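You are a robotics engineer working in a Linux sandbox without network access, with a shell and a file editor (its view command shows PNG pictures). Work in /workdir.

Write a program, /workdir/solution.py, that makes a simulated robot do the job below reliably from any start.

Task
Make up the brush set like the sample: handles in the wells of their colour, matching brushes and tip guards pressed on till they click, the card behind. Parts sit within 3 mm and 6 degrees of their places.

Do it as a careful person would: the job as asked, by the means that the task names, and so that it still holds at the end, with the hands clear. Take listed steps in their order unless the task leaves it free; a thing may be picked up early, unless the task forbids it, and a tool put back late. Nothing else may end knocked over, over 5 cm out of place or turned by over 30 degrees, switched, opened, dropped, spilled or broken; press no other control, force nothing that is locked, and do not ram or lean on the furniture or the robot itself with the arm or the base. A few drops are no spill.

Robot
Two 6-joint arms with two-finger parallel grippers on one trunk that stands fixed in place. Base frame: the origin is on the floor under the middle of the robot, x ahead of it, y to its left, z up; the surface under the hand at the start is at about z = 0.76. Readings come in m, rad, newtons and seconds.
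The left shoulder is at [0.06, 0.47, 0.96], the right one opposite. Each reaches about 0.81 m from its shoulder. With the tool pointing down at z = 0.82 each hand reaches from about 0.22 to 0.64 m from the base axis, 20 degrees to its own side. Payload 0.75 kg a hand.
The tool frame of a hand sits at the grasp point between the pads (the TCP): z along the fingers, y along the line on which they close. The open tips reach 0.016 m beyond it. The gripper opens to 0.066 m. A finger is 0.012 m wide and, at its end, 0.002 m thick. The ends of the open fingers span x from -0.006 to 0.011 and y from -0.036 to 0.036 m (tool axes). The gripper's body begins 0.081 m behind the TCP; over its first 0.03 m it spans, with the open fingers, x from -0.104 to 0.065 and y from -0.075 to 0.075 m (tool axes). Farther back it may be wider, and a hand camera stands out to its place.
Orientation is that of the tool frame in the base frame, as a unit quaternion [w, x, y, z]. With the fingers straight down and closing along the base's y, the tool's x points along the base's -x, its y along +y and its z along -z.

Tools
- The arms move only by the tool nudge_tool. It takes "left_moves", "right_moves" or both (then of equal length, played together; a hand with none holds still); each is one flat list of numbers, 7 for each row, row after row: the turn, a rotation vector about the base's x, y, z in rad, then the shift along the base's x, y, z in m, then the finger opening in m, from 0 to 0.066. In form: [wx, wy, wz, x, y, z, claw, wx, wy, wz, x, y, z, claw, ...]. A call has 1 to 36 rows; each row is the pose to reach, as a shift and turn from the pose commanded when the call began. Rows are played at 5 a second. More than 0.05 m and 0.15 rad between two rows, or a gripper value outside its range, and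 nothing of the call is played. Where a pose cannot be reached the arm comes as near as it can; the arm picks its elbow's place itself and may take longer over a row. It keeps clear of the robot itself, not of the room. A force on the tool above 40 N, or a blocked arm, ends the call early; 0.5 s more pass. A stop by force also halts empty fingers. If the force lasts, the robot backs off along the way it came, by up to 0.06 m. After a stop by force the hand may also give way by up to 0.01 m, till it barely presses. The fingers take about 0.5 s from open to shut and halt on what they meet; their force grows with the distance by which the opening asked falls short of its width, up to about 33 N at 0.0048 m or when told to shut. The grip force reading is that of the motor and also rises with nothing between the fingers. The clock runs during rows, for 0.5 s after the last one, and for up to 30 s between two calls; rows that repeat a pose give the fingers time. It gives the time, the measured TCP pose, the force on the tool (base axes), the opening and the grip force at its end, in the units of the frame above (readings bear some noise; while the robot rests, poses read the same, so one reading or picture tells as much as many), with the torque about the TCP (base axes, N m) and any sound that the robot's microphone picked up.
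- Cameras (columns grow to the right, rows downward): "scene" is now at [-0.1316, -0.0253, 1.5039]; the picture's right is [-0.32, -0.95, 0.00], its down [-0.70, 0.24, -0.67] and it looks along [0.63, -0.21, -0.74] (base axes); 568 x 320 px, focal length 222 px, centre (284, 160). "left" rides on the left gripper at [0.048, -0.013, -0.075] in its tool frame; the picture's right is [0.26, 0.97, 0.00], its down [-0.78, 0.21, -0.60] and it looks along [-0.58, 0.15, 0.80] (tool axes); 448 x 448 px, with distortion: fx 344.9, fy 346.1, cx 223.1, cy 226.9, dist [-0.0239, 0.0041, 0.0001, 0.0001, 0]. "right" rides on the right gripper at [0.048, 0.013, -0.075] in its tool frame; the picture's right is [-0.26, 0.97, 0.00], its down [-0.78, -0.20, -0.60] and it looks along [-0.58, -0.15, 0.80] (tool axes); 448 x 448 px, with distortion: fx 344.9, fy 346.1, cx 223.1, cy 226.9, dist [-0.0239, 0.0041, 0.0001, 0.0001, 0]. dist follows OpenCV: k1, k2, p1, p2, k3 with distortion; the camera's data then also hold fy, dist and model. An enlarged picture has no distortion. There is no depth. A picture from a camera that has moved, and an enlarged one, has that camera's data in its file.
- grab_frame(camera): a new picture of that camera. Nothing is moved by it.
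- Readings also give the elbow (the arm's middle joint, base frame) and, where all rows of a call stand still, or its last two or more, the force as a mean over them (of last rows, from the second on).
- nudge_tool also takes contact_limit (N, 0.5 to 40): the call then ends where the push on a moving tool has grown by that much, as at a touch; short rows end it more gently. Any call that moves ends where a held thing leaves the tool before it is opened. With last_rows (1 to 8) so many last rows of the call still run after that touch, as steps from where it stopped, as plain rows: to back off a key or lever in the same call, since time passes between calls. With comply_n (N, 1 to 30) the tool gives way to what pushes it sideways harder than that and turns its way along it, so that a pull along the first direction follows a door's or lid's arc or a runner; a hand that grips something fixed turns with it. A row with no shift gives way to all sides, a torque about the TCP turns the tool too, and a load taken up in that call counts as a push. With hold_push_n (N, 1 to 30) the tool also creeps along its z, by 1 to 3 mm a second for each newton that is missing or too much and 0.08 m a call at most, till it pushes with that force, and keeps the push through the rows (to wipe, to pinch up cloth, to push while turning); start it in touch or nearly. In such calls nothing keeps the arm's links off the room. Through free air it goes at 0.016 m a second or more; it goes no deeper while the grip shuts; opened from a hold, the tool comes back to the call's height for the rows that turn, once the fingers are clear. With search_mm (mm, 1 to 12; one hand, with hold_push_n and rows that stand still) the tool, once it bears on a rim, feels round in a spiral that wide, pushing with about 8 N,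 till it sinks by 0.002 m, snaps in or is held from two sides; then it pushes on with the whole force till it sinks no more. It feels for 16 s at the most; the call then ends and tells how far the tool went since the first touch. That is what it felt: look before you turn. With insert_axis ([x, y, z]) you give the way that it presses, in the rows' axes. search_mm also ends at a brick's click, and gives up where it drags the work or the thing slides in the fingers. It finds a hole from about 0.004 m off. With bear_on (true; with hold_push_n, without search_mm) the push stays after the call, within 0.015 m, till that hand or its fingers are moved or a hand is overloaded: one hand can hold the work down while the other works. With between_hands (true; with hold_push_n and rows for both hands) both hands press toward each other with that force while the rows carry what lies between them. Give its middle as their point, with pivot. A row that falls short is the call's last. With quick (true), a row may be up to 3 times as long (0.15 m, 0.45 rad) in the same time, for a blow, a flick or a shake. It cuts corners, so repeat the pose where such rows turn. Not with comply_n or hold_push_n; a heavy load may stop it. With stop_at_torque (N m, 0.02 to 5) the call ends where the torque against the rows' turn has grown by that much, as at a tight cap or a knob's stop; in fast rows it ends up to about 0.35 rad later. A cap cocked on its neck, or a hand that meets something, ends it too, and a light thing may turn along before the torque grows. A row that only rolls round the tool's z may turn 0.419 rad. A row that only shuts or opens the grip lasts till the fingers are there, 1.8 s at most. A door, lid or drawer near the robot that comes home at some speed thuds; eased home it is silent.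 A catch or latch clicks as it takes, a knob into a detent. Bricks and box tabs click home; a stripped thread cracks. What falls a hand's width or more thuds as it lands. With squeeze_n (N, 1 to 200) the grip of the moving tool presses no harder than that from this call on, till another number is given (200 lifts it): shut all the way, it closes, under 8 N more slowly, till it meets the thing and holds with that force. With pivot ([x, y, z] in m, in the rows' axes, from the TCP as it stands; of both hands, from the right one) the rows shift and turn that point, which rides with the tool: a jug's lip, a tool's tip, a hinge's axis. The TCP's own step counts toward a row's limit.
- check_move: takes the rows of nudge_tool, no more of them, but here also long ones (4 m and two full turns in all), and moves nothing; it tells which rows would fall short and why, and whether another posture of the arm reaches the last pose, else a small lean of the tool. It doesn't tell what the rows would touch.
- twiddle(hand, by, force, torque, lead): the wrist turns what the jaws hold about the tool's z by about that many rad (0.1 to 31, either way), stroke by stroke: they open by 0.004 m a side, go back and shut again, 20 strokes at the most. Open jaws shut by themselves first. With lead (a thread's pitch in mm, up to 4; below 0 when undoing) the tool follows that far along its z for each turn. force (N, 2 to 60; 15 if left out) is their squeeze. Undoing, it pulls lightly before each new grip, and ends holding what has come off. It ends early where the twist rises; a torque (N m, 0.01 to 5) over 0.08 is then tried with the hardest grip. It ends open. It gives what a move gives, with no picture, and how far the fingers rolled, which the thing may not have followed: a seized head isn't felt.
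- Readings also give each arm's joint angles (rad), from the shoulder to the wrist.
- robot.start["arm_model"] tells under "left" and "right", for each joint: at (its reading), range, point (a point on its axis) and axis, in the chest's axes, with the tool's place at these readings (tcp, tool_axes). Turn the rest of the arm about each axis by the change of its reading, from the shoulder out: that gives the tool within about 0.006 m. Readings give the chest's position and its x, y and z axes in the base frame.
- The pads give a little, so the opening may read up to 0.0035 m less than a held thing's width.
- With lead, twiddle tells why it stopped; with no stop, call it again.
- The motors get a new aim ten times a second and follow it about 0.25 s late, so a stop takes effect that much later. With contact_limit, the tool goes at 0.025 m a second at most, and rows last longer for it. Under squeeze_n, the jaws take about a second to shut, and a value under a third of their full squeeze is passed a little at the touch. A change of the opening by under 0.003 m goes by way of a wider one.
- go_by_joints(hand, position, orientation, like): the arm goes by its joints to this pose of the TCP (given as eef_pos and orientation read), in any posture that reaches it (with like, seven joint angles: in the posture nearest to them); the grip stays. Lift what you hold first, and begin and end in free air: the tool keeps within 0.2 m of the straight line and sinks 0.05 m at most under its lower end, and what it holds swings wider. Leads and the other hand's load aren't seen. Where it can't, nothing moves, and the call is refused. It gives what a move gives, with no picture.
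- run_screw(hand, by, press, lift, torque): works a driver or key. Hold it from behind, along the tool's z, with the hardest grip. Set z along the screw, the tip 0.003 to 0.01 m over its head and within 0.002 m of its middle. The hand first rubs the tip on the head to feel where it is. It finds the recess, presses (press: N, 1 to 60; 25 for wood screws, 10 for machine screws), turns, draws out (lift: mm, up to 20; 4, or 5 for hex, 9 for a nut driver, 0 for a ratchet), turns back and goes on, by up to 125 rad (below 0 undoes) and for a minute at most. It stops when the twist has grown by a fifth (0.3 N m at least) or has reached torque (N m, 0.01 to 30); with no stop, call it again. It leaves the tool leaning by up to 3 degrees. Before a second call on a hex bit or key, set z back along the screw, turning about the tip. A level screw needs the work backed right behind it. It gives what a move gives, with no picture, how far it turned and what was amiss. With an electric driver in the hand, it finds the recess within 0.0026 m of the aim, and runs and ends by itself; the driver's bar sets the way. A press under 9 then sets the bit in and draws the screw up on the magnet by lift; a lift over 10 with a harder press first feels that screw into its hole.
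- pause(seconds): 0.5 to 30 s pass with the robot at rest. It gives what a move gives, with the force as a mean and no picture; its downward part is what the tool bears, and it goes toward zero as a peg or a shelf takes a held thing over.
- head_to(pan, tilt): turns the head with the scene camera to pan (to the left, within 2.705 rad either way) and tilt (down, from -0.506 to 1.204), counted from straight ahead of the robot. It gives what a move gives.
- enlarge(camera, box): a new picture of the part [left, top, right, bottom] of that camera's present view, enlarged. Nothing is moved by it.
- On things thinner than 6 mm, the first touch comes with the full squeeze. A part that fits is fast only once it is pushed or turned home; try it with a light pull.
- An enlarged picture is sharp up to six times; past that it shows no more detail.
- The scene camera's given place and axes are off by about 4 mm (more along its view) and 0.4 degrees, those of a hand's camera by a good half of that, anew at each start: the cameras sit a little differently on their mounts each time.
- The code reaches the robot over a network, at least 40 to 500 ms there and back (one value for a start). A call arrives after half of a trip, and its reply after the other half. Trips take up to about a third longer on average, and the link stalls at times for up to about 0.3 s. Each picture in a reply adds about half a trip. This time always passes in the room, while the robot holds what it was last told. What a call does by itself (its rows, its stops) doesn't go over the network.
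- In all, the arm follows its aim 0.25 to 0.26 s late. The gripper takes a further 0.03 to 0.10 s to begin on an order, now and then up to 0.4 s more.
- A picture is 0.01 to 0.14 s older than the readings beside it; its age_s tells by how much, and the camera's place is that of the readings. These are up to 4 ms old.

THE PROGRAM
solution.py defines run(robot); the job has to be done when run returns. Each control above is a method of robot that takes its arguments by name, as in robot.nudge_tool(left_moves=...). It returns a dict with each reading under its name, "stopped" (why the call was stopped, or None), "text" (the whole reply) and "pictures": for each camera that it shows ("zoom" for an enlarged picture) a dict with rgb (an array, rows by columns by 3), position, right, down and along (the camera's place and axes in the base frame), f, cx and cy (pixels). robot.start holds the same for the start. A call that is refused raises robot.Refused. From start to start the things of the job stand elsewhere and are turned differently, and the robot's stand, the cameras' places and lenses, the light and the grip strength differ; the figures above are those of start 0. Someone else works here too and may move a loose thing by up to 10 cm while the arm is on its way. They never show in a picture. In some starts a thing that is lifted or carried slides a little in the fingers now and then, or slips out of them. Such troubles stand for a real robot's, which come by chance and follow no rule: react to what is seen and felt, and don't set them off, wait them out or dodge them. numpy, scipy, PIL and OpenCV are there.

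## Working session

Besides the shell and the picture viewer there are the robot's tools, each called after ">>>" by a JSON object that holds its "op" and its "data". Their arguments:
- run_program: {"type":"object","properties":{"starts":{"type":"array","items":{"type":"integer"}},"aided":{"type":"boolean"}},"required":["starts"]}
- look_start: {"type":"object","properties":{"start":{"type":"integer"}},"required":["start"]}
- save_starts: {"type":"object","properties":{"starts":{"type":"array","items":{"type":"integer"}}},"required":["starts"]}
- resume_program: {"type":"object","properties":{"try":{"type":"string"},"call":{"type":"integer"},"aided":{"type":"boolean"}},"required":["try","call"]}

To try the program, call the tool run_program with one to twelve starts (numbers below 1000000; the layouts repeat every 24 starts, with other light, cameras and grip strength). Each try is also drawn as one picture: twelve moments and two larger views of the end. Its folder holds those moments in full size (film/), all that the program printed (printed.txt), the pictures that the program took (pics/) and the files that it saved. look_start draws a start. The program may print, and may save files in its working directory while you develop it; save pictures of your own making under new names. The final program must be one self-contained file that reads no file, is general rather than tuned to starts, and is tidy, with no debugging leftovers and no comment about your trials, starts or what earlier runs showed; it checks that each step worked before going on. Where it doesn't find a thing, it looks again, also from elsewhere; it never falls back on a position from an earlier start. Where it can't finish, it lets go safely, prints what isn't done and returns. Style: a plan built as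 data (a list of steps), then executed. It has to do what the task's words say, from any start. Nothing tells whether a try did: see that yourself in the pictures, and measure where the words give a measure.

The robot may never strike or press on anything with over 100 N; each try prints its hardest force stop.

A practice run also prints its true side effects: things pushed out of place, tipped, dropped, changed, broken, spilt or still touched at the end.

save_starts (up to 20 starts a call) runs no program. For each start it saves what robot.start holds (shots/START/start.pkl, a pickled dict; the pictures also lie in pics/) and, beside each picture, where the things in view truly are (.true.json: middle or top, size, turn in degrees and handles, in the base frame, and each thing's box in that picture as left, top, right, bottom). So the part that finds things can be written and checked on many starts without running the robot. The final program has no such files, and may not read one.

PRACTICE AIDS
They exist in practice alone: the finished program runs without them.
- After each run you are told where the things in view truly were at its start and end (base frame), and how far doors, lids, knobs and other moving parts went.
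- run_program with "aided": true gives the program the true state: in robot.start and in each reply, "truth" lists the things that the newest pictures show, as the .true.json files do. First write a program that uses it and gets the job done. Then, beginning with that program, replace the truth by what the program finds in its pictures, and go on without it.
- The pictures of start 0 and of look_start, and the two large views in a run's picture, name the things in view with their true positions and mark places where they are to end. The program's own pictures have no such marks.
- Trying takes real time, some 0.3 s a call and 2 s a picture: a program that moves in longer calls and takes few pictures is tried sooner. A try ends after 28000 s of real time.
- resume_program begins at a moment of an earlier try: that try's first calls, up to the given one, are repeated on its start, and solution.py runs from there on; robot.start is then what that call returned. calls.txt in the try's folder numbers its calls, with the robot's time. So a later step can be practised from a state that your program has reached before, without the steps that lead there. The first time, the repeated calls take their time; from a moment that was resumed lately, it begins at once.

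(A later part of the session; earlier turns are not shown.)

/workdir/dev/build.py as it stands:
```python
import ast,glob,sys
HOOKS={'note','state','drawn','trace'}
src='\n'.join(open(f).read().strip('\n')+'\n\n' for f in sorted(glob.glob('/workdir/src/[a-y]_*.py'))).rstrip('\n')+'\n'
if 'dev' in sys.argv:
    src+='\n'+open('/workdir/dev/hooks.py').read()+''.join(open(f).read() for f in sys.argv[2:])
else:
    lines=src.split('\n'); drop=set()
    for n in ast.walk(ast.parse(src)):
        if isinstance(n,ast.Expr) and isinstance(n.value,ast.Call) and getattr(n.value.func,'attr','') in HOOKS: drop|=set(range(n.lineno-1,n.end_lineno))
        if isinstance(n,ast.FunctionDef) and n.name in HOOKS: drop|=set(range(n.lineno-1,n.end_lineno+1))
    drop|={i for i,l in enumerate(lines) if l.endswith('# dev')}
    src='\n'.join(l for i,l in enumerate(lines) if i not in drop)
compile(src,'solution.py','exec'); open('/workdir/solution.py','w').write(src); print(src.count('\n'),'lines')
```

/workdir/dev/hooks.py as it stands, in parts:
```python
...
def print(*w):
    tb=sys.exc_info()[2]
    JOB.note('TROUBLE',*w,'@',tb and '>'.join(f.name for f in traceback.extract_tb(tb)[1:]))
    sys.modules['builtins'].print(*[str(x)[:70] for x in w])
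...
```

```bash
cd /workdir && cat src/i_survey.py src/k_card.py
```

```text
# ---------------------------------------------------------------- knowing where things are

HEAD = {"pan": -0.2, "tilt": 0.95}
TILES = [np.array([(x, y, z) for x, z in ((0.24, TABLE), (0.56, TABLE + 0.13)) for y in (left, left - 0.38)])
         for left in (0.36, 0.04, -0.3)]
SHARED_AREA = np.array([0.32, -0.1]), np.array([0.46, 0.12])       # where both hands reach

# What a part goes on, the height of that one's mouth, and how deep it goes.
SEATS = {"handle": (None, 0.0, WELL_DEPTH), "brush": ("handle", 0.08, 0.014),
         "guard": ("brush", 0.134, 0.008), "card": (None, 0.0, SLOT_DEPTH)}
HIDDEN_WHEN_FITTED = {"handle": WELL_DEPTH + 2 * MM, "brush": 0.014, "guard": 0.0, "card": SLOT_DEPTH + LEDGE}


class Survey(Cell):

    def __init__(self, robot):
        super().__init__(robot)
        self.spots = []

    def base(self, part):
        return self.parts.get((SEATS[part.kind][0], part.colour))

    def mouth(self, part):
        """Where the lower end of a part enters what it goes on."""
        if part.kind == "card":
            return self.stand @ level(0, SLOT_Y, -LEDGE)
        if part.kind == "handle":
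            return self.stand @ level(*WELLS[part.colour])
        return self.base(part).pose @ level(0, 0, SEATS[part.kind][1])

    def seat(self, part):
        return self.mouth(part) @ level(0, 0, -SEATS[part.kind][2])

    def near_seat(self, part, pose, within):
        return (pose is not None and self.calibrated and (self.base(part) is None or self.base(part).fitted)
                and norm(pose[:3, 3] - self.seat(part)[:3, 3]) < within)

    def loose(self, kinds=tuple(OUTLINES)):
        held = [arm.held[0] for arm in self.arms.values() if arm.held]
        return [p for p in self.parts.values() if p.kind in kinds and not p.fitted and p not in held]

    def survey(self):
        """Parks the hands, looks over the bench and brings all places up to date."""
        if self.scene_pose is None:
            for arm in self.arms.values():
                arm.jump(PARK)
            self.link.call("head_to", **HEAD)
            self.picture("scene")
        for arm in self.arms.values():
            self.park(arm)
        tiles = [self.picture("scene", corners, 6) for corners in TILES]
        if not self.near_seat(self.card, self.card.pose, 0.01):      # in its slot, the card hides the wells
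            self.locate_stand(tiles)
        self.check_fitted()
        if self.card in self.loose(["card"]):
            self.locate_card(tiles)
        missing = [part for part in self.loose() if not self.left_on_seat(part)]
        for part in missing:
            part.pose = None
        self.locate_parts(tiles, missing)
        self.note_fixtures()
        self.find_spots(tiles[0])
        for pic in tiles:  # dev
            self.drawn(self.screened(pic, pic.pose[:3, 3] + 10), None, None, "tile")

    def locate_stand(self, tiles):
        filled = [colour for colour in COLOURS if self.parts["handle", colour].fitted]
        score, pose = max((find_stand(pic, filled) for pic in tiles), key=lambda found: found[0])
        self.note("stand score", score)
        if score < 1.0:
            raise Setback("the stand is not to be seen")
        if self.calibrated and norm(twist_to(self.stand, pose) / UNITS) < 6:
            pose = self.stand
        pic = self.picture("scene", carry(pose, [*circle(0.11, (0, 0, 0), 8), UP * 0.06]), 6)
        seen = self.fit_set(pic, pose)
        seen = level(*pic.at_height(pic.project(seen[:3, 3]), STAND_TOP), yaw_of(seen))
        if not self.calibrated or norm(twist_to(self.stand, seen) / UNITS) > 2.5:
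            self.move_stand(seen)

    def check_fitted(self):
        """Looks whether the handles, brushes and guards that have been fitted are still in their places."""
        fitted = [part for part in self.parts.values() if part.fitted and part is not self.card]
        if fitted:
            pic = self.picture("scene", carry(self.stand, [*circle(0.11, (0, 0, 0), 8), UP * 0.22]), 6)
            for part in fitted:
                part.pose, part.spread = self.seat(part), upright_spread(MM, MM, 0.5 * DEG)
            for part in fitted:
                self.note("shows", part.name, self.shows_on_seat(pic, part))
                if self.base(part) and not self.base(part).fitted or self.shows_on_seat(pic, part) < 0.35:
                    print(f"the {part.name} is not in its place")
                    part.fitted = False

    def shows_on_seat(self, pic, part):
        """How well a part shows in its place, from 0 to 1; a half where other things hide that."""
        seat = self.seat(part)
        low, high = {"handle": (0.045, 0.075), "brush": (0.018, 0.03), "guard": (0.005, 0.012)}[part.kind]
        marks = carry(seat, np.linspace(UP * low, UP * high, 8))
        own = [other for other in self.parts.values() if other.colour == part.colour]
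        if self.screened(pic, marks.mean(0), own).shows(pic.project(marks)).mean() < 0.8:
            return 0.5
        share = colour_share(pic, part.colour, grid((-0.004,) * 2, (0.005,) * 2, MM, 0)[:, :, None] + marks).max()
        return min(share, 0.2 + bristly(pic, part, seat)) if part.kind == "brush" else share

    def left_on_seat(self, part):
        """Whether a part that was last seen over its place is now found sitting there."""
        if not self.near_seat(part, part.pose, 0.06):
            return False
        if self.shows_on_seat(self.picture("scene", part.surround(self.seat(part), 0.12), 6), part) < 0.7:
            return False
        part.pose, part.spread = self.seat(part), upright_spread(MM, 2 * MM, DEG)
        part.sunk, part.fitted, part.doubtful = HIDDEN_WHEN_FITTED[part.kind], part.kind == "handle", False
        return True

    def locate_card(self, pics):
        found = [pose for pic in pics for pose in find_cards(pic, self.card)]
        if not self.near_seat(self.card, self.card.pose, 0.01):
            self.card.pose, self.card.sunk = min(found, key=lambda pose: pose[0, 3], default=None), SOCKET["card"][0]

    def without_known(self, pic, sought):
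        """The picture with all that is known to be there, and has a colour, marked as covered."""
        bodies = [carry(self.stand, circle(RING_OUTER + 4 * MM, well, 12)) for well in WELLS.values()]
        for part in self.parts.values():
            if part not in sought and part.pose is not None:
                pose = self.pose_of(part)
                bodies.append(carry(pose, part.corners(0.06)) if part is self.card else part.surround(pose, 3 * MM))
        return pic.behind(bodies)

    def locate_parts(self, pics, sought, around=None):
        """Looks for parts in pictures, the bigger ones first; all over the bench or around a point."""
        pics = [self.without_known(pic, sought) for pic in pics]
        for colour in {part.colour for part in sought}:
            seen = [patch for pic in pics for patch in patches(pic, colour, 40, 2600)]
            for part in (part for part in sought if part.colour == colour):
                ways = [(*explain(patch, part), patch.pic) for patch in seen]
                ways = [way for way in ways if way[0] > 0.45
                        and all(norm(part.middle(way[1]) - place) > 0.012 for place in part.not_at)
                        and (around is None or norm(part.middle(way[1]) - around) < 0.04)]
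                if ways:
                    score, part.pose, part.sunk, pic = max(ways, key=lambda way: way[0])
                    part.spread = seen_spread(pic, part, part.pose)
                    part.doubtful = not upright(part.pose) or part.troubles > 0
                    seen = [patch for patch in seen
                            if norm(patch.pic.project(part.middle(part.pose)) - patch.middle)
                            > 0.012 * patch.pic.scale(part.pose[:3, 3])]
                    self.note("found", part.name, part.pose[:3, 3], upright(part.pose), part.sunk, score)

    def note_socket(self, part):
        """Notes whether there is a socket where a part stands."""
        if part.kind in SOCKET and upright(part.pose) and part.pose[2, 3] < STAND_TOP:
            self.sockets = [socket for socket in self.sockets if norm((socket[0] - part.pose)[:2, 3]) > 0.02]
            if part.sunk:
                self.sockets.append((level(*part.pose[:2, 3], BOARD), (0, 0, part.sunk), SOCKET[part.kind][1]))

    def note_fixtures(self):
        """Notes the sockets that parts stand in, and how far back the work reaches."""
        standing = [part for part in self.loose() if part.pose is not None]
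        for part in standing:
            self.note_socket(part)
        depths = [part.pose[0, 3] + (0.125 if part is self.card else 0.09)
                  for part in standing + [self.card] if part.pose is not None]
        self.clutter = max(depths + [self.stand[0, 3] + 0.13, self.clutter or 0])

    def find_spots(self, pic):
        """Some bare places, apart from each other, where one hand can leave a part for the other."""
        places, room = bare_spots(pic, *SHARED_AREA)
        gap = gaps(self.things(), places[:, None] + UP * 0.01, 0)
        far = np.max([np.linalg.norm((places - arm.shoulder)[:, :2], axis=1) for arm in self.arms.values()], 0)
        cost = far + 2 * np.maximum(0.05 - gap, 0) + 3 * np.maximum(0.028 - room, 0)
        self.spots = []
        for place in places[[i for i in np.argsort(cost) if gap[i] > 0.018]]:
            if len(self.spots) < 5 and all(norm(place - spot) > 0.035 for spot in self.spots):
                self.spots.append(place)
        self.note("spots", *self.spots)

    def clear_views(self, arm, part, distance):
        """Rated postures from which a hand's camera sees a part, each with the way that it looks."""
        middle, eye, out = part.middle(part.pose), self.eye(arm.side), []
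        marks = part.surround(part.pose, 2 * MM)
        for cost, q in self.viewpoints(arm, middle, distance, range(-80, 81, 20), (0, 15, 30)):
            tool = arm.forward(q)
            eye.pose = tool @ arm.mount
            view = self.screened(eye.behind(finger_bodies(tool, FULL_OPEN)), middle, [part])
            out.append((0.2 * cost - 4 * view.shows(view.project(marks), 10).mean(), unit(middle - eye.pose[:3, 3]), q))
        return out

    def inspect(self, part):
        """Looks at a part from close by and from two sides, to tell how it rests."""
        options = [(arm, self.clear_views(arm, part, 0.19)) for arm in self.arms.values()]
        arm, views = min(options, key=lambda option: min((view[0] for view in option[1]), default=99))
        if not views:
            raise Setback(f"no hand can look at the {part.name}")
        self.park(self.other(arm))
        _, first, q = min(views, key=lambda view: view[0] + 2 * view[1][2] + abs(view[1] @ part.pose[:3, 2]))
        self.travel(arm, q, FULL_OPEN)
        middle = part.middle(part.pose)
        pic = self.picture(arm.side, middle + circle(0.1 if part.kind == "brush" else 0.06, (0, 0, 0), 8), 2)
        part.pose = None
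        self.locate_parts([pic], [part], middle)
        if part.pose is None:
            part.not_at.append(middle)
            raise Setback(f"the {part.name} is not where it seemed to be")
        self.tell_ends(pic, part)
        self.travel(arm, min(views, key=lambda view: view[0] + 6 * max(view[1] @ first, 0.75))[2])
        self.sight(arm, part, upright_spread(MM, MM, DEG))
        part.doubtful = False

    def tell_ends(self, pic, part):
        """Fits a part to a picture; if it lies, either way round."""
        poses = [part.pose]
        if not upright(part.pose) and part.kind != "brush":
            poses.append(part.pose @ level(0, 0, part.drums[0][1]) @ frame(about(1, np.pi)))
        fits = [self.fit(pic, part, pose, seen_spread(pic, part, pose), part.sunk) for pose in poses]
        if not any(fits):
            raise Setback(f"cannot tell how the {part.name} rests")
        part.pose, part.spread, _ = max(filter(None, fits), key=lambda seen: groove(pic, seen.pose)
                                        if part.kind == "handle" else seen.share)

    def search(self, parts):
        """Looks for parts that the head's camera does not see with the hands' cameras."""
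        for side, y in (("right", self.stand[1, 3]), ("left", self.stand[1, 3] + 0.1), ("right", -0.42),
                        ("left", 0.2), ("right", -0.58)):
            arm = self.arms[side]
            for x in (0.46, 0.34):
                for _, q in self.viewpoints(arm, np.array([x, y, BOARD]), 0.36, (0, -20, 20), (0, 10, 20, 30))[:1]:
                    self.park(self.other(arm))
                    self.travel(arm, q, FULL_OPEN, 0.03)
                    if self.card in parts:
                        self.locate_card([self.picture(side)])
                    else:
                        self.locate_parts([self.picture(side)], parts)
                    if any(part.pose is not None for part in parts):
                        return
        raise Setback(f"the {parts[0].name} is not to be found")


# ---------------------------------------------------------------- the card

# The card is taken near an end, clear of the brushes, and as low as can be, since it may slide in the
# fingers. Grips: the height on the card, the tilts of the fingers, and a cost.
CARD_GRIP_X = 0.074
CARD_GRIPS = ((0.07, (45, 55, 65, 78), 0), (0.086, (35, 45, 55, 65), 0.2),
              (0.094, (30, 35, 45, 55), 1), (0.102, (25, 30, 35, 45, 55), 3))
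CARD_OPENING = 0.032

# Places of the card's lower corner under the hand: mm toward the slot's far end, behind the slot and
# above the ledge; then the degrees by which the far corner is raised.
CARD_WAITING, CARD_POISED = (0, 20, 22, 0), (5, 6, 10, 5)
CARD_ENTERING = ((5, 6, 2, 5),                           # just over the ledge
                 (5, -4.5, 1.5, 5),                      # against the step
                 (5, -3, -3.5, 5))                       # down it into the slot
CARD_SINKING = ((5, -1, -7, 5), (-3.5, 0, -7, 5),        # against the slot's near end
                (-2, 0, -14, 2.5), (-1.5, 0, -SLOT_DEPTH / MM, 0))
CARD_AIMS = ((0, 0, 0), (-2, -2, 1.5), (0, 2, -1.5), (3, -4, 0), (0, 0, -3), (0, -2, 3))      # for further tries


def flat_in_grip(held):
    """A card's pose in the tool frame, set into the plane between the pads."""
    normal = np.array([0, np.sign(held[1, 1]), 0])
    grip = carry(inverse(held), (0, 0, 0)) * (1, 0, 1)
    axes = turn(turn_between(held[:3, 1], normal)) @ held[:3, :3]
    return frame(axes, -axes @ grip)


def swung(pose, pivot, angle):
    """A pose turned about the line on which the fingers close."""
    return pivot @ frame(about(1, angle)) @ inverse(pivot) @ pose


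def find_band(pic, pose, pivot):
    """Of the poses that a held card may have swung and slid to, the one that has the band's colour there."""
    xs, zs = np.linspace(-0.082, 0.082, 24), np.linspace(Card.BAND + 3 * MM, Card.HIGH[2] - 3 * MM, 5)
    inside = [(x, 0, z) for x in xs for z in zs[[0, -1]]] + [(x, 0, z) for x in xs[[0, -1]] for z in zs]
    outside = [(x, 0, z) for x in xs for z in zs[[0, -1]] + (-7 * MM, 7 * MM)]
    outside += [(x, 0, z) for x in (-0.089, 0.089) for z in zs]
    slides = grid((-0.015, -0.045), (0.016, 0.01), 2.5 * MM, 0).reshape(-1, 3)[:, [0, 2, 1]]
    votes, signs = np.clip(vividness(pic.values, None) / 0.7, 0, 1) - 0.4, np.repeat([1, -1], len(inside))
    rated = []
    for angle in np.arange(-30, 31, 2) * DEG:
        turned = swung(pose, pivot, angle)
        pixels = pic.project(carry(turned, slides[:, None] + (inside + outside)))
        match = (pic.at(votes, pixels) * pic.shows(pixels) * signs).sum(1)
        match -= 50 * np.linalg.norm(slides, axis=1) + 3 * abs(angle)
        rated.append((-match.max(), turned @ level(*slides[match.argmax()])))
    return min(rated, key=cost_of)[1]


class CardFitter(Fitter):

    def card_picture(self, camera, pose, margin, mend=np.eye(4)):
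        """A picture of the card's place, with what hides it marked; mend corrects the camera's place."""
        pic, holder = self.picture(camera, self.card.surround(pose, margin), 6), self.holder()
        pic.pose = mend @ pic.pose
        pic = self.screened(pic, carry(pose, UP * 0.06), [self.card])
        return pic.behind(finger_bodies(holder.pose, 0.008) + hand_bodies(holder.pose)) if holder else pic

    def sight_card(self, pic, choices, spread, sides=True, least=0.4):
        """The card's pose as a picture shows it; each of the choices is a list of poses to begin from."""
        borders = self.card.borders(sides)
        pose, _, share = max((fit_edges(pic, snap_to_edges(pic, poses, spread, borders), spread, borders, 1.5 * MM)
                              for poses in choices), key=lambda fit: fit[2])
        self.drawn(pic, pose, borders, f"card {share:.2f}")
        if share < least:
            raise Setback("the card is not where it should be")
        return pose

    def sight_standing_card(self, pic):
        ray = unit(carry(self.card.pose, UP * 0.07) - pic.pose[:3, 3])
        turns = [level(0, 0, 0, yaw * DEG) for yaw in (0, -2, 2, -4, 4, -6, -8)]
        choices = [shifted(self.card.pose, ray * depth * MM) @ turns for depth in (0, -7, 7, -14, 14)]
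        return self.sight_card(pic, choices, np.diag((np.array([6, 6, 4, 0.7, 0.7, 2]) * UNITS) ** 2), least=0.7)

    def card_view(self, arm, poses, other_at):
        """A posture in which a hand's camera sees the card's edges in each of some poses."""
        middle, eye, rated = carry(poses[0], UP * 0.05), self.eye(arm.side), []
        corners = np.array([(-0.085, 0, 0.02), (-0.085, 0, 0.115), (0.085, 0, 0.115), (0.085, 0, 0.02)])
        edges = np.linspace(corners[:-1], corners[1:], 24).transpose(1, 0, 2)
        other = self.other(arm).forward(other_at)
        for cost, q in self.viewpoints(arm, middle, 0.3, range(-70, 71, 10), (15, 30, 45, 60), other_at):
            tool = arm.forward(q)
            eye.pose = tool @ arm.mount
            view = self.screened(eye.behind(finger_bodies(tool, FULL_OPEN) + hand_bodies(other)), middle, [self.card])
            left, top, right = np.min([[view.shows(view.project(carry(pose, edge)), 10).mean() for edge in edges]
                                       for pose in poses], 0)
            facing = abs(unit(middle - eye.pose[:3, 3]) @ poses[0][:3, 1])
            rated.append((0.1 * cost - 2 * top - max(left, right) - 0.5 * min(left, right) - 4 * min(facing, 0.7), q))
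        if not rated:
            raise Setback("the card cannot be looked at")
        return min(rated, key=cost_of)[1]

    def card_stances(self, arm, grasp):
        return stances(arm, [self.seat(self.card) @ grasp], self.solids(arm, [self.card], BOARD, PARK), 0.004, RISE, 0.02)

    def choose_card_grip(self):
        """The arm and the posture with which the card is the easiest to take and to bring to the slot."""
        plans = []
        for arm, end, (height, tilts, cost) in product(self.arms.values(), (1, -1), CARD_GRIPS):
            solids = self.solids(arm, [self.card], BOARD, PARK)
            for tilt in tilts:
                axes = tool_axes(np.pi * (end > 0), tilt * DEG)
                grasp = frame(axes, (CARD_GRIP_X * end, 0, height) - axes @ (PAD_MIDDLE, 0, 0.007))
                for taking, _, q in stances(arm, [self.card.pose @ grasp], solids, CARD_OPENING, 0, 0.04):
                    plans += [(cost + taking + leaving + 0.2 * norm((q - there)[3:]), arm, q)
                              for leaving, _, there in self.card_stances(arm, grasp)]
        if not plans:
            raise Setback("no hand can bring the card to the slot")
        self.note("plan card", *min(plans, key=cost_of)[::2])
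        return min(plans, key=cost_of)[1:]

    def take_card(self, arm, q):
        card = self.card
        grasp = inverse(card.pose) @ arm.forward(q)
        self.park(self.other(arm))
        self.travel(arm, self.card_view(arm, [card.pose], PARK), FULL_OPEN)
        card.pose = self.sight_standing_card(self.card_picture(arm.side, card.pose, 0.03))
        self.note("card", card.pose[:3, 3], "grasp", grasp[:3, 3] / MM, np.arccos(-grasp[2, 2]) / DEG)
        tool = card.pose @ grasp
        self.travel(arm, reach(arm, shifted(tool, UP * (card.HIGH[2] + 0.022 - grasp[2, 3])), q), CARD_OPENING)
        arm.settle(shifted(tool, UP * 0.012), UP, 1.2 * MM, 3)
        arm.glide(tool, 0.2)
        self.state(arm, "at")
        self.shut_on(arm, card)
        arm.held = card, flat_in_grip(arm.held[1])
        self.lift(arm)
        self.back_off(arm, UP * 0.02)

    def sight_held_card(self, arm, mend, sides):
        """Measures with the other hand's camera how the card sits in the fingers, where it can swing and slide.

        Gives the heights of its lower corners over the slot's floor.
        """
        card, held = arm.held
        self.check_grip(arm, card)
        pivot, pose = arm.pose @ level(PAD_MIDDLE, 0, 0.01), arm.pose @ held
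        pic = self.card_picture(self.other(arm).side, pose, 0.02, mend)
        if sides:
            pose = find_band(pic, pose, pivot)
            self.note("band", twist_to(inverse(self.stand) @ arm.pose @ held, inverse(self.stand) @ pose) / UNITS)
        poses = [swung(pose, pivot, angle * DEG) for angle in sorted(np.arange(-9, 10, 1.5), key=abs)]
        swing = np.r_[np.cross(pivot[:3, 1], (pose - pivot)[:3, 3]), pivot[:3, 1]] * 1.5 * DEG
        loose = np.kron(np.eye(2), pose[:3, :3]) * UNITS * ((2.5, 0.5, 2.5, 0.5, 1, 1) if sides else
                                                            (0.3, 0.3, 2, 0.3, 0.3, 0.3))
        seen = self.sight_card(pic, [poses], loose @ loose.T + np.outer(swing, swing), sides)
        self.note("card seen", twist_to(inverse(self.stand) @ poses[0], inverse(self.stand) @ seen) / UNITS,
                  "off seat", twist_to(np.eye(4), inverse(self.seat(card)) @ seen) / UNITS)
        arm.held = card, flat_in_grip(inverse(arm.pose) @ seen)
        return self.corner_heights(seen)

    def corner_heights(self, pose):
        return carry(inverse(self.seat(self.card)) @ pose, [(-0.085, 0, 0), (0.085, 0, 0)])[:, 2]

    def sight_set(self, arm):
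        """Measures the stand anew with a hand's camera, if that sees enough of it."""
        with suppress(Setback):
            self.move_stand(self.fit_set(self.picture(arm.side), self.stand))

    def slot_card(self, arm):
        """Feels the card's near corner into the slot and to its end, then swings the rest down."""
        card, watcher = self.card, self.other(arm)
        end = np.sign(inverse(arm.held[1])[0, 3])
        corner = np.array([end * 0.085, 0, 0])

        def card_at(place, aim=(0, 0, 0)):
            toward, behind, above = np.add(place[:3], aim) * MM
            raised = frame(about(1, end * place[3] * DEG), corner + (-end * toward, behind, above))
            return self.mouth(card) @ raised @ level(*-corner)

        def move(places, aim=(0, 0, 0)):
            for place in places:
                arm.glide(card_at(place, aim) @ inverse(arm.held[1]), 0.1)
                self.state(arm, f"card {place} {(carry(inverse(self.mouth(card)) @ arm.pose @ arm.held[1], corner) - corner).round(4) / MM}")

        def corner_within(behind, depth):
            _, y, z = carry(inverse(self.mouth(card)) @ self.pose_of(card), corner)
            return y < behind and z < -depth

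        self.check_grip(arm, card)
        found = self.card_stances(arm, inverse(arm.held[1]))
        if not found:
            raise Setback("the card cannot be brought to the slot as it is held")
        near = min(found, key=lambda stance: stance[0] + 0.2 * norm(stance[2] - arm.target))[2]
        waiting = reach(arm, card_at(CARD_WAITING) @ inverse(arm.held[1]), near)
        post = self.card_view(watcher, [card_at(CARD_WAITING), self.seat(card)], waiting)
        self.travel(watcher, post, FULL_OPEN, 0.025)
        watched = self.fit_set(self.picture(watcher.side), self.stand)
        if self.way_to(arm, waiting, arm.opening, 0.012) is None:
            self.park(watcher)
        self.travel(arm, waiting, margin=0.012)
        if norm(watcher.target - post) > 0.01:
            self.travel(watcher, post, FULL_OPEN, 0.025)
        self.sight_set(arm)
        mend = self.stand @ inverse(watched)          # makes the watcher's view agree with the holder's
        for aim in CARD_AIMS:
            self.sight_held_card(arm, mend, True)
            move([CARD_WAITING, CARD_POISED], aim)
            arm.settle(card_at(CARD_POISED, aim) @ inverse(arm.held[1]), UP, MM, 4)
            move(CARD_ENTERING, aim)
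            if corner_within(5 * MM, -2 * MM):
                move(CARD_SINKING[:1], aim)
            if corner_within(5 * MM, 3.5 * MM):
                move(CARD_SINKING[1:], np.multiply(aim, (1, 0.5, 0)))
                if self.sight_held_card(arm, mend, False).max() < SLOT_DEPTH - 8 * MM:
                    break
            self.back_off(arm, UP * (0.012 + max(0, (self.mouth(card) - self.pose_of(card))[2, 3] + 0.008)))
            move([CARD_WAITING])
            self.sight_set(arm)
        else:
            raise Setback("the card does not go into the slot")
        move(CARD_SINKING[-1:], (1, 0, 0))
        self.let_go(arm, 0.009, RISE)
        card.pose, card.sunk = self.seat(card), HIDDEN_WHEN_FITTED["card"]
        self.check_card(watcher, mend)

    def check_card(self, arm, mend):
        """Looks whether the card is down in the slot at both ends."""
        seat = self.seat(self.card)
        poses = [seat @ level(0, 0, abs(lean) * 0.085) @ frame(about(1, lean))
                 for lean in np.array([0, 2, -2, 5, -5]) * DEG]
        seen = self.sight_card(self.card_picture(arm.side, seat, 0.02, mend), [poses], upright_spread(MM, 3 * MM, DEG), False)
        self.note("card corners", self.corner_heights(seen) / MM)
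        self.card.fitted = bool(np.abs(self.corner_heights(seen)).max() < 5 * MM)

    def fit_card(self):
        """Does the next thing toward having the card in the slot."""
        card = self.at_work = self.card
        if self.holder():
            return self.slot_card(self.holder())
        if card.pose is None:
            return self.search([card])
        if self.near_seat(card, card.pose, 0.01):
            left = self.arms["left"]
            self.park(self.other(left))
            self.travel(left, self.card_view(left, [card.pose], PARK), FULL_OPEN, 0.025)
            self.check_card(left, np.eye(4))
        if not card.fitted:
            self.take_card(*self.choose_card_grip())
```

```bash
cd /workdir && python3 dev/build.py && awk 'length>118{print FILENAME": "FNR": "length}' solution.py && cat > dev/lint.py <<'E'
import ast,sys,re
src=open('/workdir/solution.py').read(); t=ast.parse(src)
names={}
for n in ast.walk(t):
    if isinstance(n,ast.Name) and isinstance(n.ctx,ast.Load): names[n.id]=names.get(n.id,0)+1
    if isinstance(n,ast.Attribute) and isinstance(n.ctx,ast.Load): names[n.attr]=names.get(n.attr,0)+1
for n in ast.walk(t):
    if isinstance(n,(ast.FunctionDef,ast.ClassDef)) and n.name not in names and not n.name.startswith('__'): print('unused def',n.name,n.lineno)
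    if isinstance(n,ast.Attribute) and isinstance(n.ctx,ast.Store) and n.attr not in names: print('unused attr',n.attr,n.lineno)
for n in t.body:
    if isinstance(n,ast.Assign):
        for m in ast.walk(n):
            if isinstance(m,ast.Name) and isinstance(m.ctx,ast.Store) and m.id not in names: print('unused const',m.id)
    if isinstance(n,(ast.Import,ast.ImportFrom)):
        for a in n.names:
            if (a.asname or a.name) not in names: print('unused import',a.name)
for f in ast.walk(t):
    if isinstance(f,ast.FunctionDef):
        loads={m.id for m in ast.walk(f) if isinstance(m,ast.Name) and isinstance(m.ctx,ast.Load)}
        for a in f.args.args:
            if a.arg not in loads and a.arg!='self': print('unused arg',f.name,a.arg)
        for m in ast.walk(f):
            if isinstance(m,ast.Name) and isinstance(m.ctx,ast.Store) and m.id not in loads and m.id!='_': print('unused var',f.name,m.id)
# defaults never overridden
calls={}
for c in ast.walk(t):
    if isinstance(c,ast.Call):
        nm=getattr(c.func,'attr',getattr(c.func,'id',None)); calls.setdefault(nm,[]).append(c)
for f in ast.walk(t):
    if isinstance(f,ast.FunctionDef) and f.name in calls:
        args=[a.arg for a in f.args.args if a.arg!='self']; nd=len(f.args.defaults)
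        for i,a in list(enumerate(args))[len(args)-nd:]:
            used=[len(c.args)>i or any(k.arg==a for k in c.keywords) or any(isinstance(x,ast.Starred) for x in c.args) for c in calls[f.name]]
            if not any(used): print('default never overridden',f.name,a)
            if all(used): print('default never used',f.name,a)
E
python3 dev/lint.py; grep -n "^$" -A2 solution.py | head -0; cat dev/hooks.py
```

```text
2403 lines
solution.py: 469: 125
solution.py: 1144: 119
solution.py: 1437: 125
solution.py: 1645: 120
solution.py: 2168: 122
solution.py: 2288: 126
unused def wrap 35
unused def run 2382
unused arg borders pic
unused arg borders pose
unused var locate_parts score
default never used frame rotation
default never overridden tool_axes flipped
default never used line_up hiding
default never overridden line step
default never used follow speed
default never used glide speed
default never overridden __init__ outlines
default never used hulls above
default never used borders above
default never used borders sides
import os,sys,types,pickle,glob,re,traceback,time
NAMES={'thin nylon brush':('brush','red'),'slim nylon brush':('brush','yellow'),'medium nylon brush':('brush','green'),'thick nylon brush':('brush','blue')}
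for c in COLOURS: NAMES[c+' handle']=('handle',c); NAMES[c+' tip guard']=('guard',c)
def fmt(x):
    if isinstance(x,np.ndarray): return '['+','.join(('%.4f' if x.size==3 and .7<x[2]<1.2 and abs(x[:2]).max()<.8 and x[0]>.15 else '%.1f')%v for v in x.ravel())+']'
    if isinstance(x,(float,np.floating)): return '%.4g'%x
    return str(x)
BaseJob=Job
class Job(BaseJob):
    def __init__(s,robot):
        f=robot.start['time_s']>1 and find_checkpoint(robot)
        if f:
            register(); d,start,clicks=pickle.load(open(f,'rb')); s.__dict__.update(d)
            s.link=Link(robot); s.link.start=start; s.link.clicks=clicks
            for a in s.arms.values(): a.link=s.link
        else: BaseJob.__init__(s,robot); s.calls=0
        s.logf=open('log.txt','w'); s.n=0; os.makedirs('fits',exist_ok=True); os.makedirs('raw',exist_ok=True)
        inner=s.link.call; globals()['JOB']=s
        def call(name,**a):
            s.calls+=1; r=inner(name,**a)
            extra=[l for l in r['text'].split('\n') if not l.startswith(('left_','right_','chest','head pan','time_s','left joints','right joints','truth'))]
            if name not in('enlarge','grab_frame','head_to') and (r.get('stopped') or any(extra)): s.note('  >',name,r.get('stopped'),' | '.join(extra)[:300])
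            return r
        s.link.call=call; s.link.trace=s.note
    def note(s,*w): sys.modules['builtins'].print('%6.1f #%d'%(s.link.reply['time_s'],s.calls),*[fmt(x) for x in w],file=s.logf,flush=True)
    def drawn(s,pic,pose,borders,label):
        s.n+=1; k=2
        im=cv2.resize(pic.rgb,None,fx=k,fy=k,interpolation=cv2.INTER_CUBIC)
        for c in cv2.findContours(pic.covered,cv2.RETR_EXTERNAL,cv2.CHAIN_APPROX_SIMPLE)[0]: cv2.polylines(im,[c*k],True,(255,0,255),1)
        if borders:
          for _,a,b in borders(pic,pose):
            for p in np.clip((pic.project(carry(pose,a))+.5)*k-.5,-9999,9999): cv2.circle(im,(int(p[0]*16),int(p[1]*16)),16,(255,255,255),-1,cv2.LINE_AA,4)
        cv2.putText(im,f'{s.n} #{s.calls} {label}',(5,40),0,.8,(0,255,255),2)
        cv2.imwrite(f'fits/{s.n:03d}_{s.calls}.jpg',im[...,::-1])
        d=dict(pic.__dict__); d.pop('values'); d['masks']={}; d['rgb']=cv2.imencode('.png',d['rgb'])[1]; d['covered']=cv2.imencode('.png',d['covered'])[1]
        pickle.dump((d,pose,label),open(f'raw/{s.n:03d}_{s.calls}.pkl','wb'))
    def state(s,a,tag):
        x=''
        if a.held and s.near_seat(a.held[0],a.pose@a.held[1],.05): x='off '+fmt(((a.pose@a.held[1])[:3,3]-s.mouth(a.held[0])[:3,3])/MM+0.0001)
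        s.note(' ',tag,'e',twist_to(a.forward(a.target),a.pose)[:3]/MM,'w%.1f'%(a.width/MM),'F',np.array(a.reading('contact_force')),x)
    def checkpoint(s):
        register(); link=s.link; keep={k:s.__dict__.pop(k) for k in('logf','link')}
        for a in s.arms.values(): a.link=None
        pickle.dump((s.__dict__,link.start,link.clicks),open(f'ck_{s.calls}.pkl','wb'))
        s.__dict__.update(keep)
        for a in s.arms.values(): a.link=link
        s.note('CHECKPOINT')
    def survey(s): s.checkpoint(); s.note('SURVEY'); BaseJob.survey(s)
    def choose(s,parts): s.checkpoint(); return BaseJob.choose(s,parts)
    def slot_card(s,arm): s.checkpoint(); return BaseJob.slot_card(s,arm)
def register():
    m=sys.modules[Arm.__module__]=types.ModuleType(Arm.__module__); m.__dict__.update(globals())
def print(*w):
    tb=sys.exc_info()[2]
    JOB.note('TROUBLE',*w,'@',tb and '>'.join(f.name for f in traceback.extract_tb(tb)[1:]))
    sys.modules['builtins'].print(*[str(x)[:70] for x in w])
def find_checkpoint(robot):
    for f in sorted(glob.glob('/workdir/runs/*/ck_*.pkl'),reverse=True):
        n=int(re.findall(r'ck_(\d+)',f)[0])
        try: T=[float(l.split()[0]) for l in open(os.path.dirname(f)+'/log.txt') if f'#{n} CHECKPOINT' in l]
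        except OSError: continue
        if T and abs(T[0]-robot.start['time_s'])<2 and os.path.dirname(f).split('_start')[1]==os.getcwd().split('_start')[1] and f>'/workdir/runs/017':
            register(); d=pickle.load(open(f,'rb'))[0]
            if all(abs(a.target-a.offsets-np.array(robot.start[a.side+'_joint angles'])[JOINTS]).max()<.05 for a in d['arms'].values()): return f
    raise RuntimeError('no checkpoint')
```

```bash
cd /workdir && cp -r src dev/src_bak_023 && cat dev/ed.py && sed -n '469p;1144p;1437p;1645p;2168p;2288p' solution.py && grep -n "wrap(\|flipped\|step=0.01\|, step)" src/*.py dev/*.py | head -20; cat dev/drops.py
```

```text
def sub(f,a,b,n=1):
    f='/workdir/'+f; s=open(f).read(); assert a in s,(f,a); open(f,'w').write(s.replace(a,b) if n==0 else s.replace(a,b,n))
def between(f,a,b,new):
    f='/workdir/'+f; s=open(f).read(); i=s.index(a); j=s.index(b,i+1) if b else len(s); open(f,'w').write(s[:i]+new+s[j:])
            score = np.minimum(score, 30 + 0.05 * score) * (slope >= np.maximum(np.roll(slope, 1, 1), np.roll(slope, -1, 1)))
                fits.append(self.fit(pic, part, swung, lever @ np.diag(loose ** 2) @ lever.T + np.outer(slide, slide)))
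    marks = np.linspace(UP * 0.04, UP * 0.07, 6) + (0, -SLOT_Y, 0) + grid((-0.012,) * 2, (0.013,) * 2, 3 * MM, 0)[:, :, None]
            out.append((0.2 * cost - 4 * view.shows(view.project(marks), 10).mean(), unit(middle - eye.pose[:3, 3]), q))
        return stances(arm, [self.seat(self.card) @ grasp], self.solids(arm, [self.card], BOARD, PARK), 0.004, RISE, 0.02)
        seen = self.sight_card(self.card_picture(arm.side, seat, 0.02, mend), [poses], upright_spread(MM, 3 * MM, DEG), False)
src/a_geometry.py:35:def wrap(angle):
src/a_geometry.py:100:def tool_axes(heading, tilt, flipped=False):
src/a_geometry.py:103:            @ about(2, np.pi * flipped))
src/b_arm.py:113:    def line(self, q, goal, step=0.01):
src/h_find.py:16:    xs, ys = (np.arange(a, b, step) for a, b in zip(low, high))
dev/t30.py:12:        e,st,m=calibrate(j.arms,S,tp); out.append('misfit %.1f stand %s yaw %.1f R %s L %s'%(m,((st@level(0,.011,0))[:2,3]/MM-np.array(T['centre'][:2])/MM).round(1),wrap(yaw_of(st)-T['yaw']*DEG)/DEG,(e['right'][:3]/DEG).round(1),(e['left'][:3]/DEG).round(1)))
LoggingJob=Job
class Job(LoggingJob):
    def travel(s,arm,goal,opening=None,margin=0.018):
        if not hasattr(s,'to_drop'):
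            s.dice=np.random.default_rng(int(os.getcwd().split('_start')[1]))
            s.to_drop=[(k,COLOURS[s.dice.integers(4)]) for k in OUTLINES]
        key=arm.held and (arm.held[0].kind,arm.held[0].colour)
        if key in s.to_drop and arm.synced:
            s.to_drop.remove(key); way=np.vstack([arm.target]+s.way_to(arm,goal,arm.opening,margin))
            way=np.vstack([np.linspace(a,b,int(np.abs(b-a).max()/.02)+1,endpoint=False) for a,b in zip(way,way[1:])])
            arm.follow(way[1:max(3,int(len(way)*s.dice.uniform(.1,.95)))],0.7)
            s.note('DROP',key,s.pose_of(arm.held[0])[:3,3]); arm.grip(arm.width+.008); arm.grip(0); arm.lose_aim()
            raise Stopped('dropped on purpose')
        return LoggingJob.travel(s,arm,goal,opening,margin)
```

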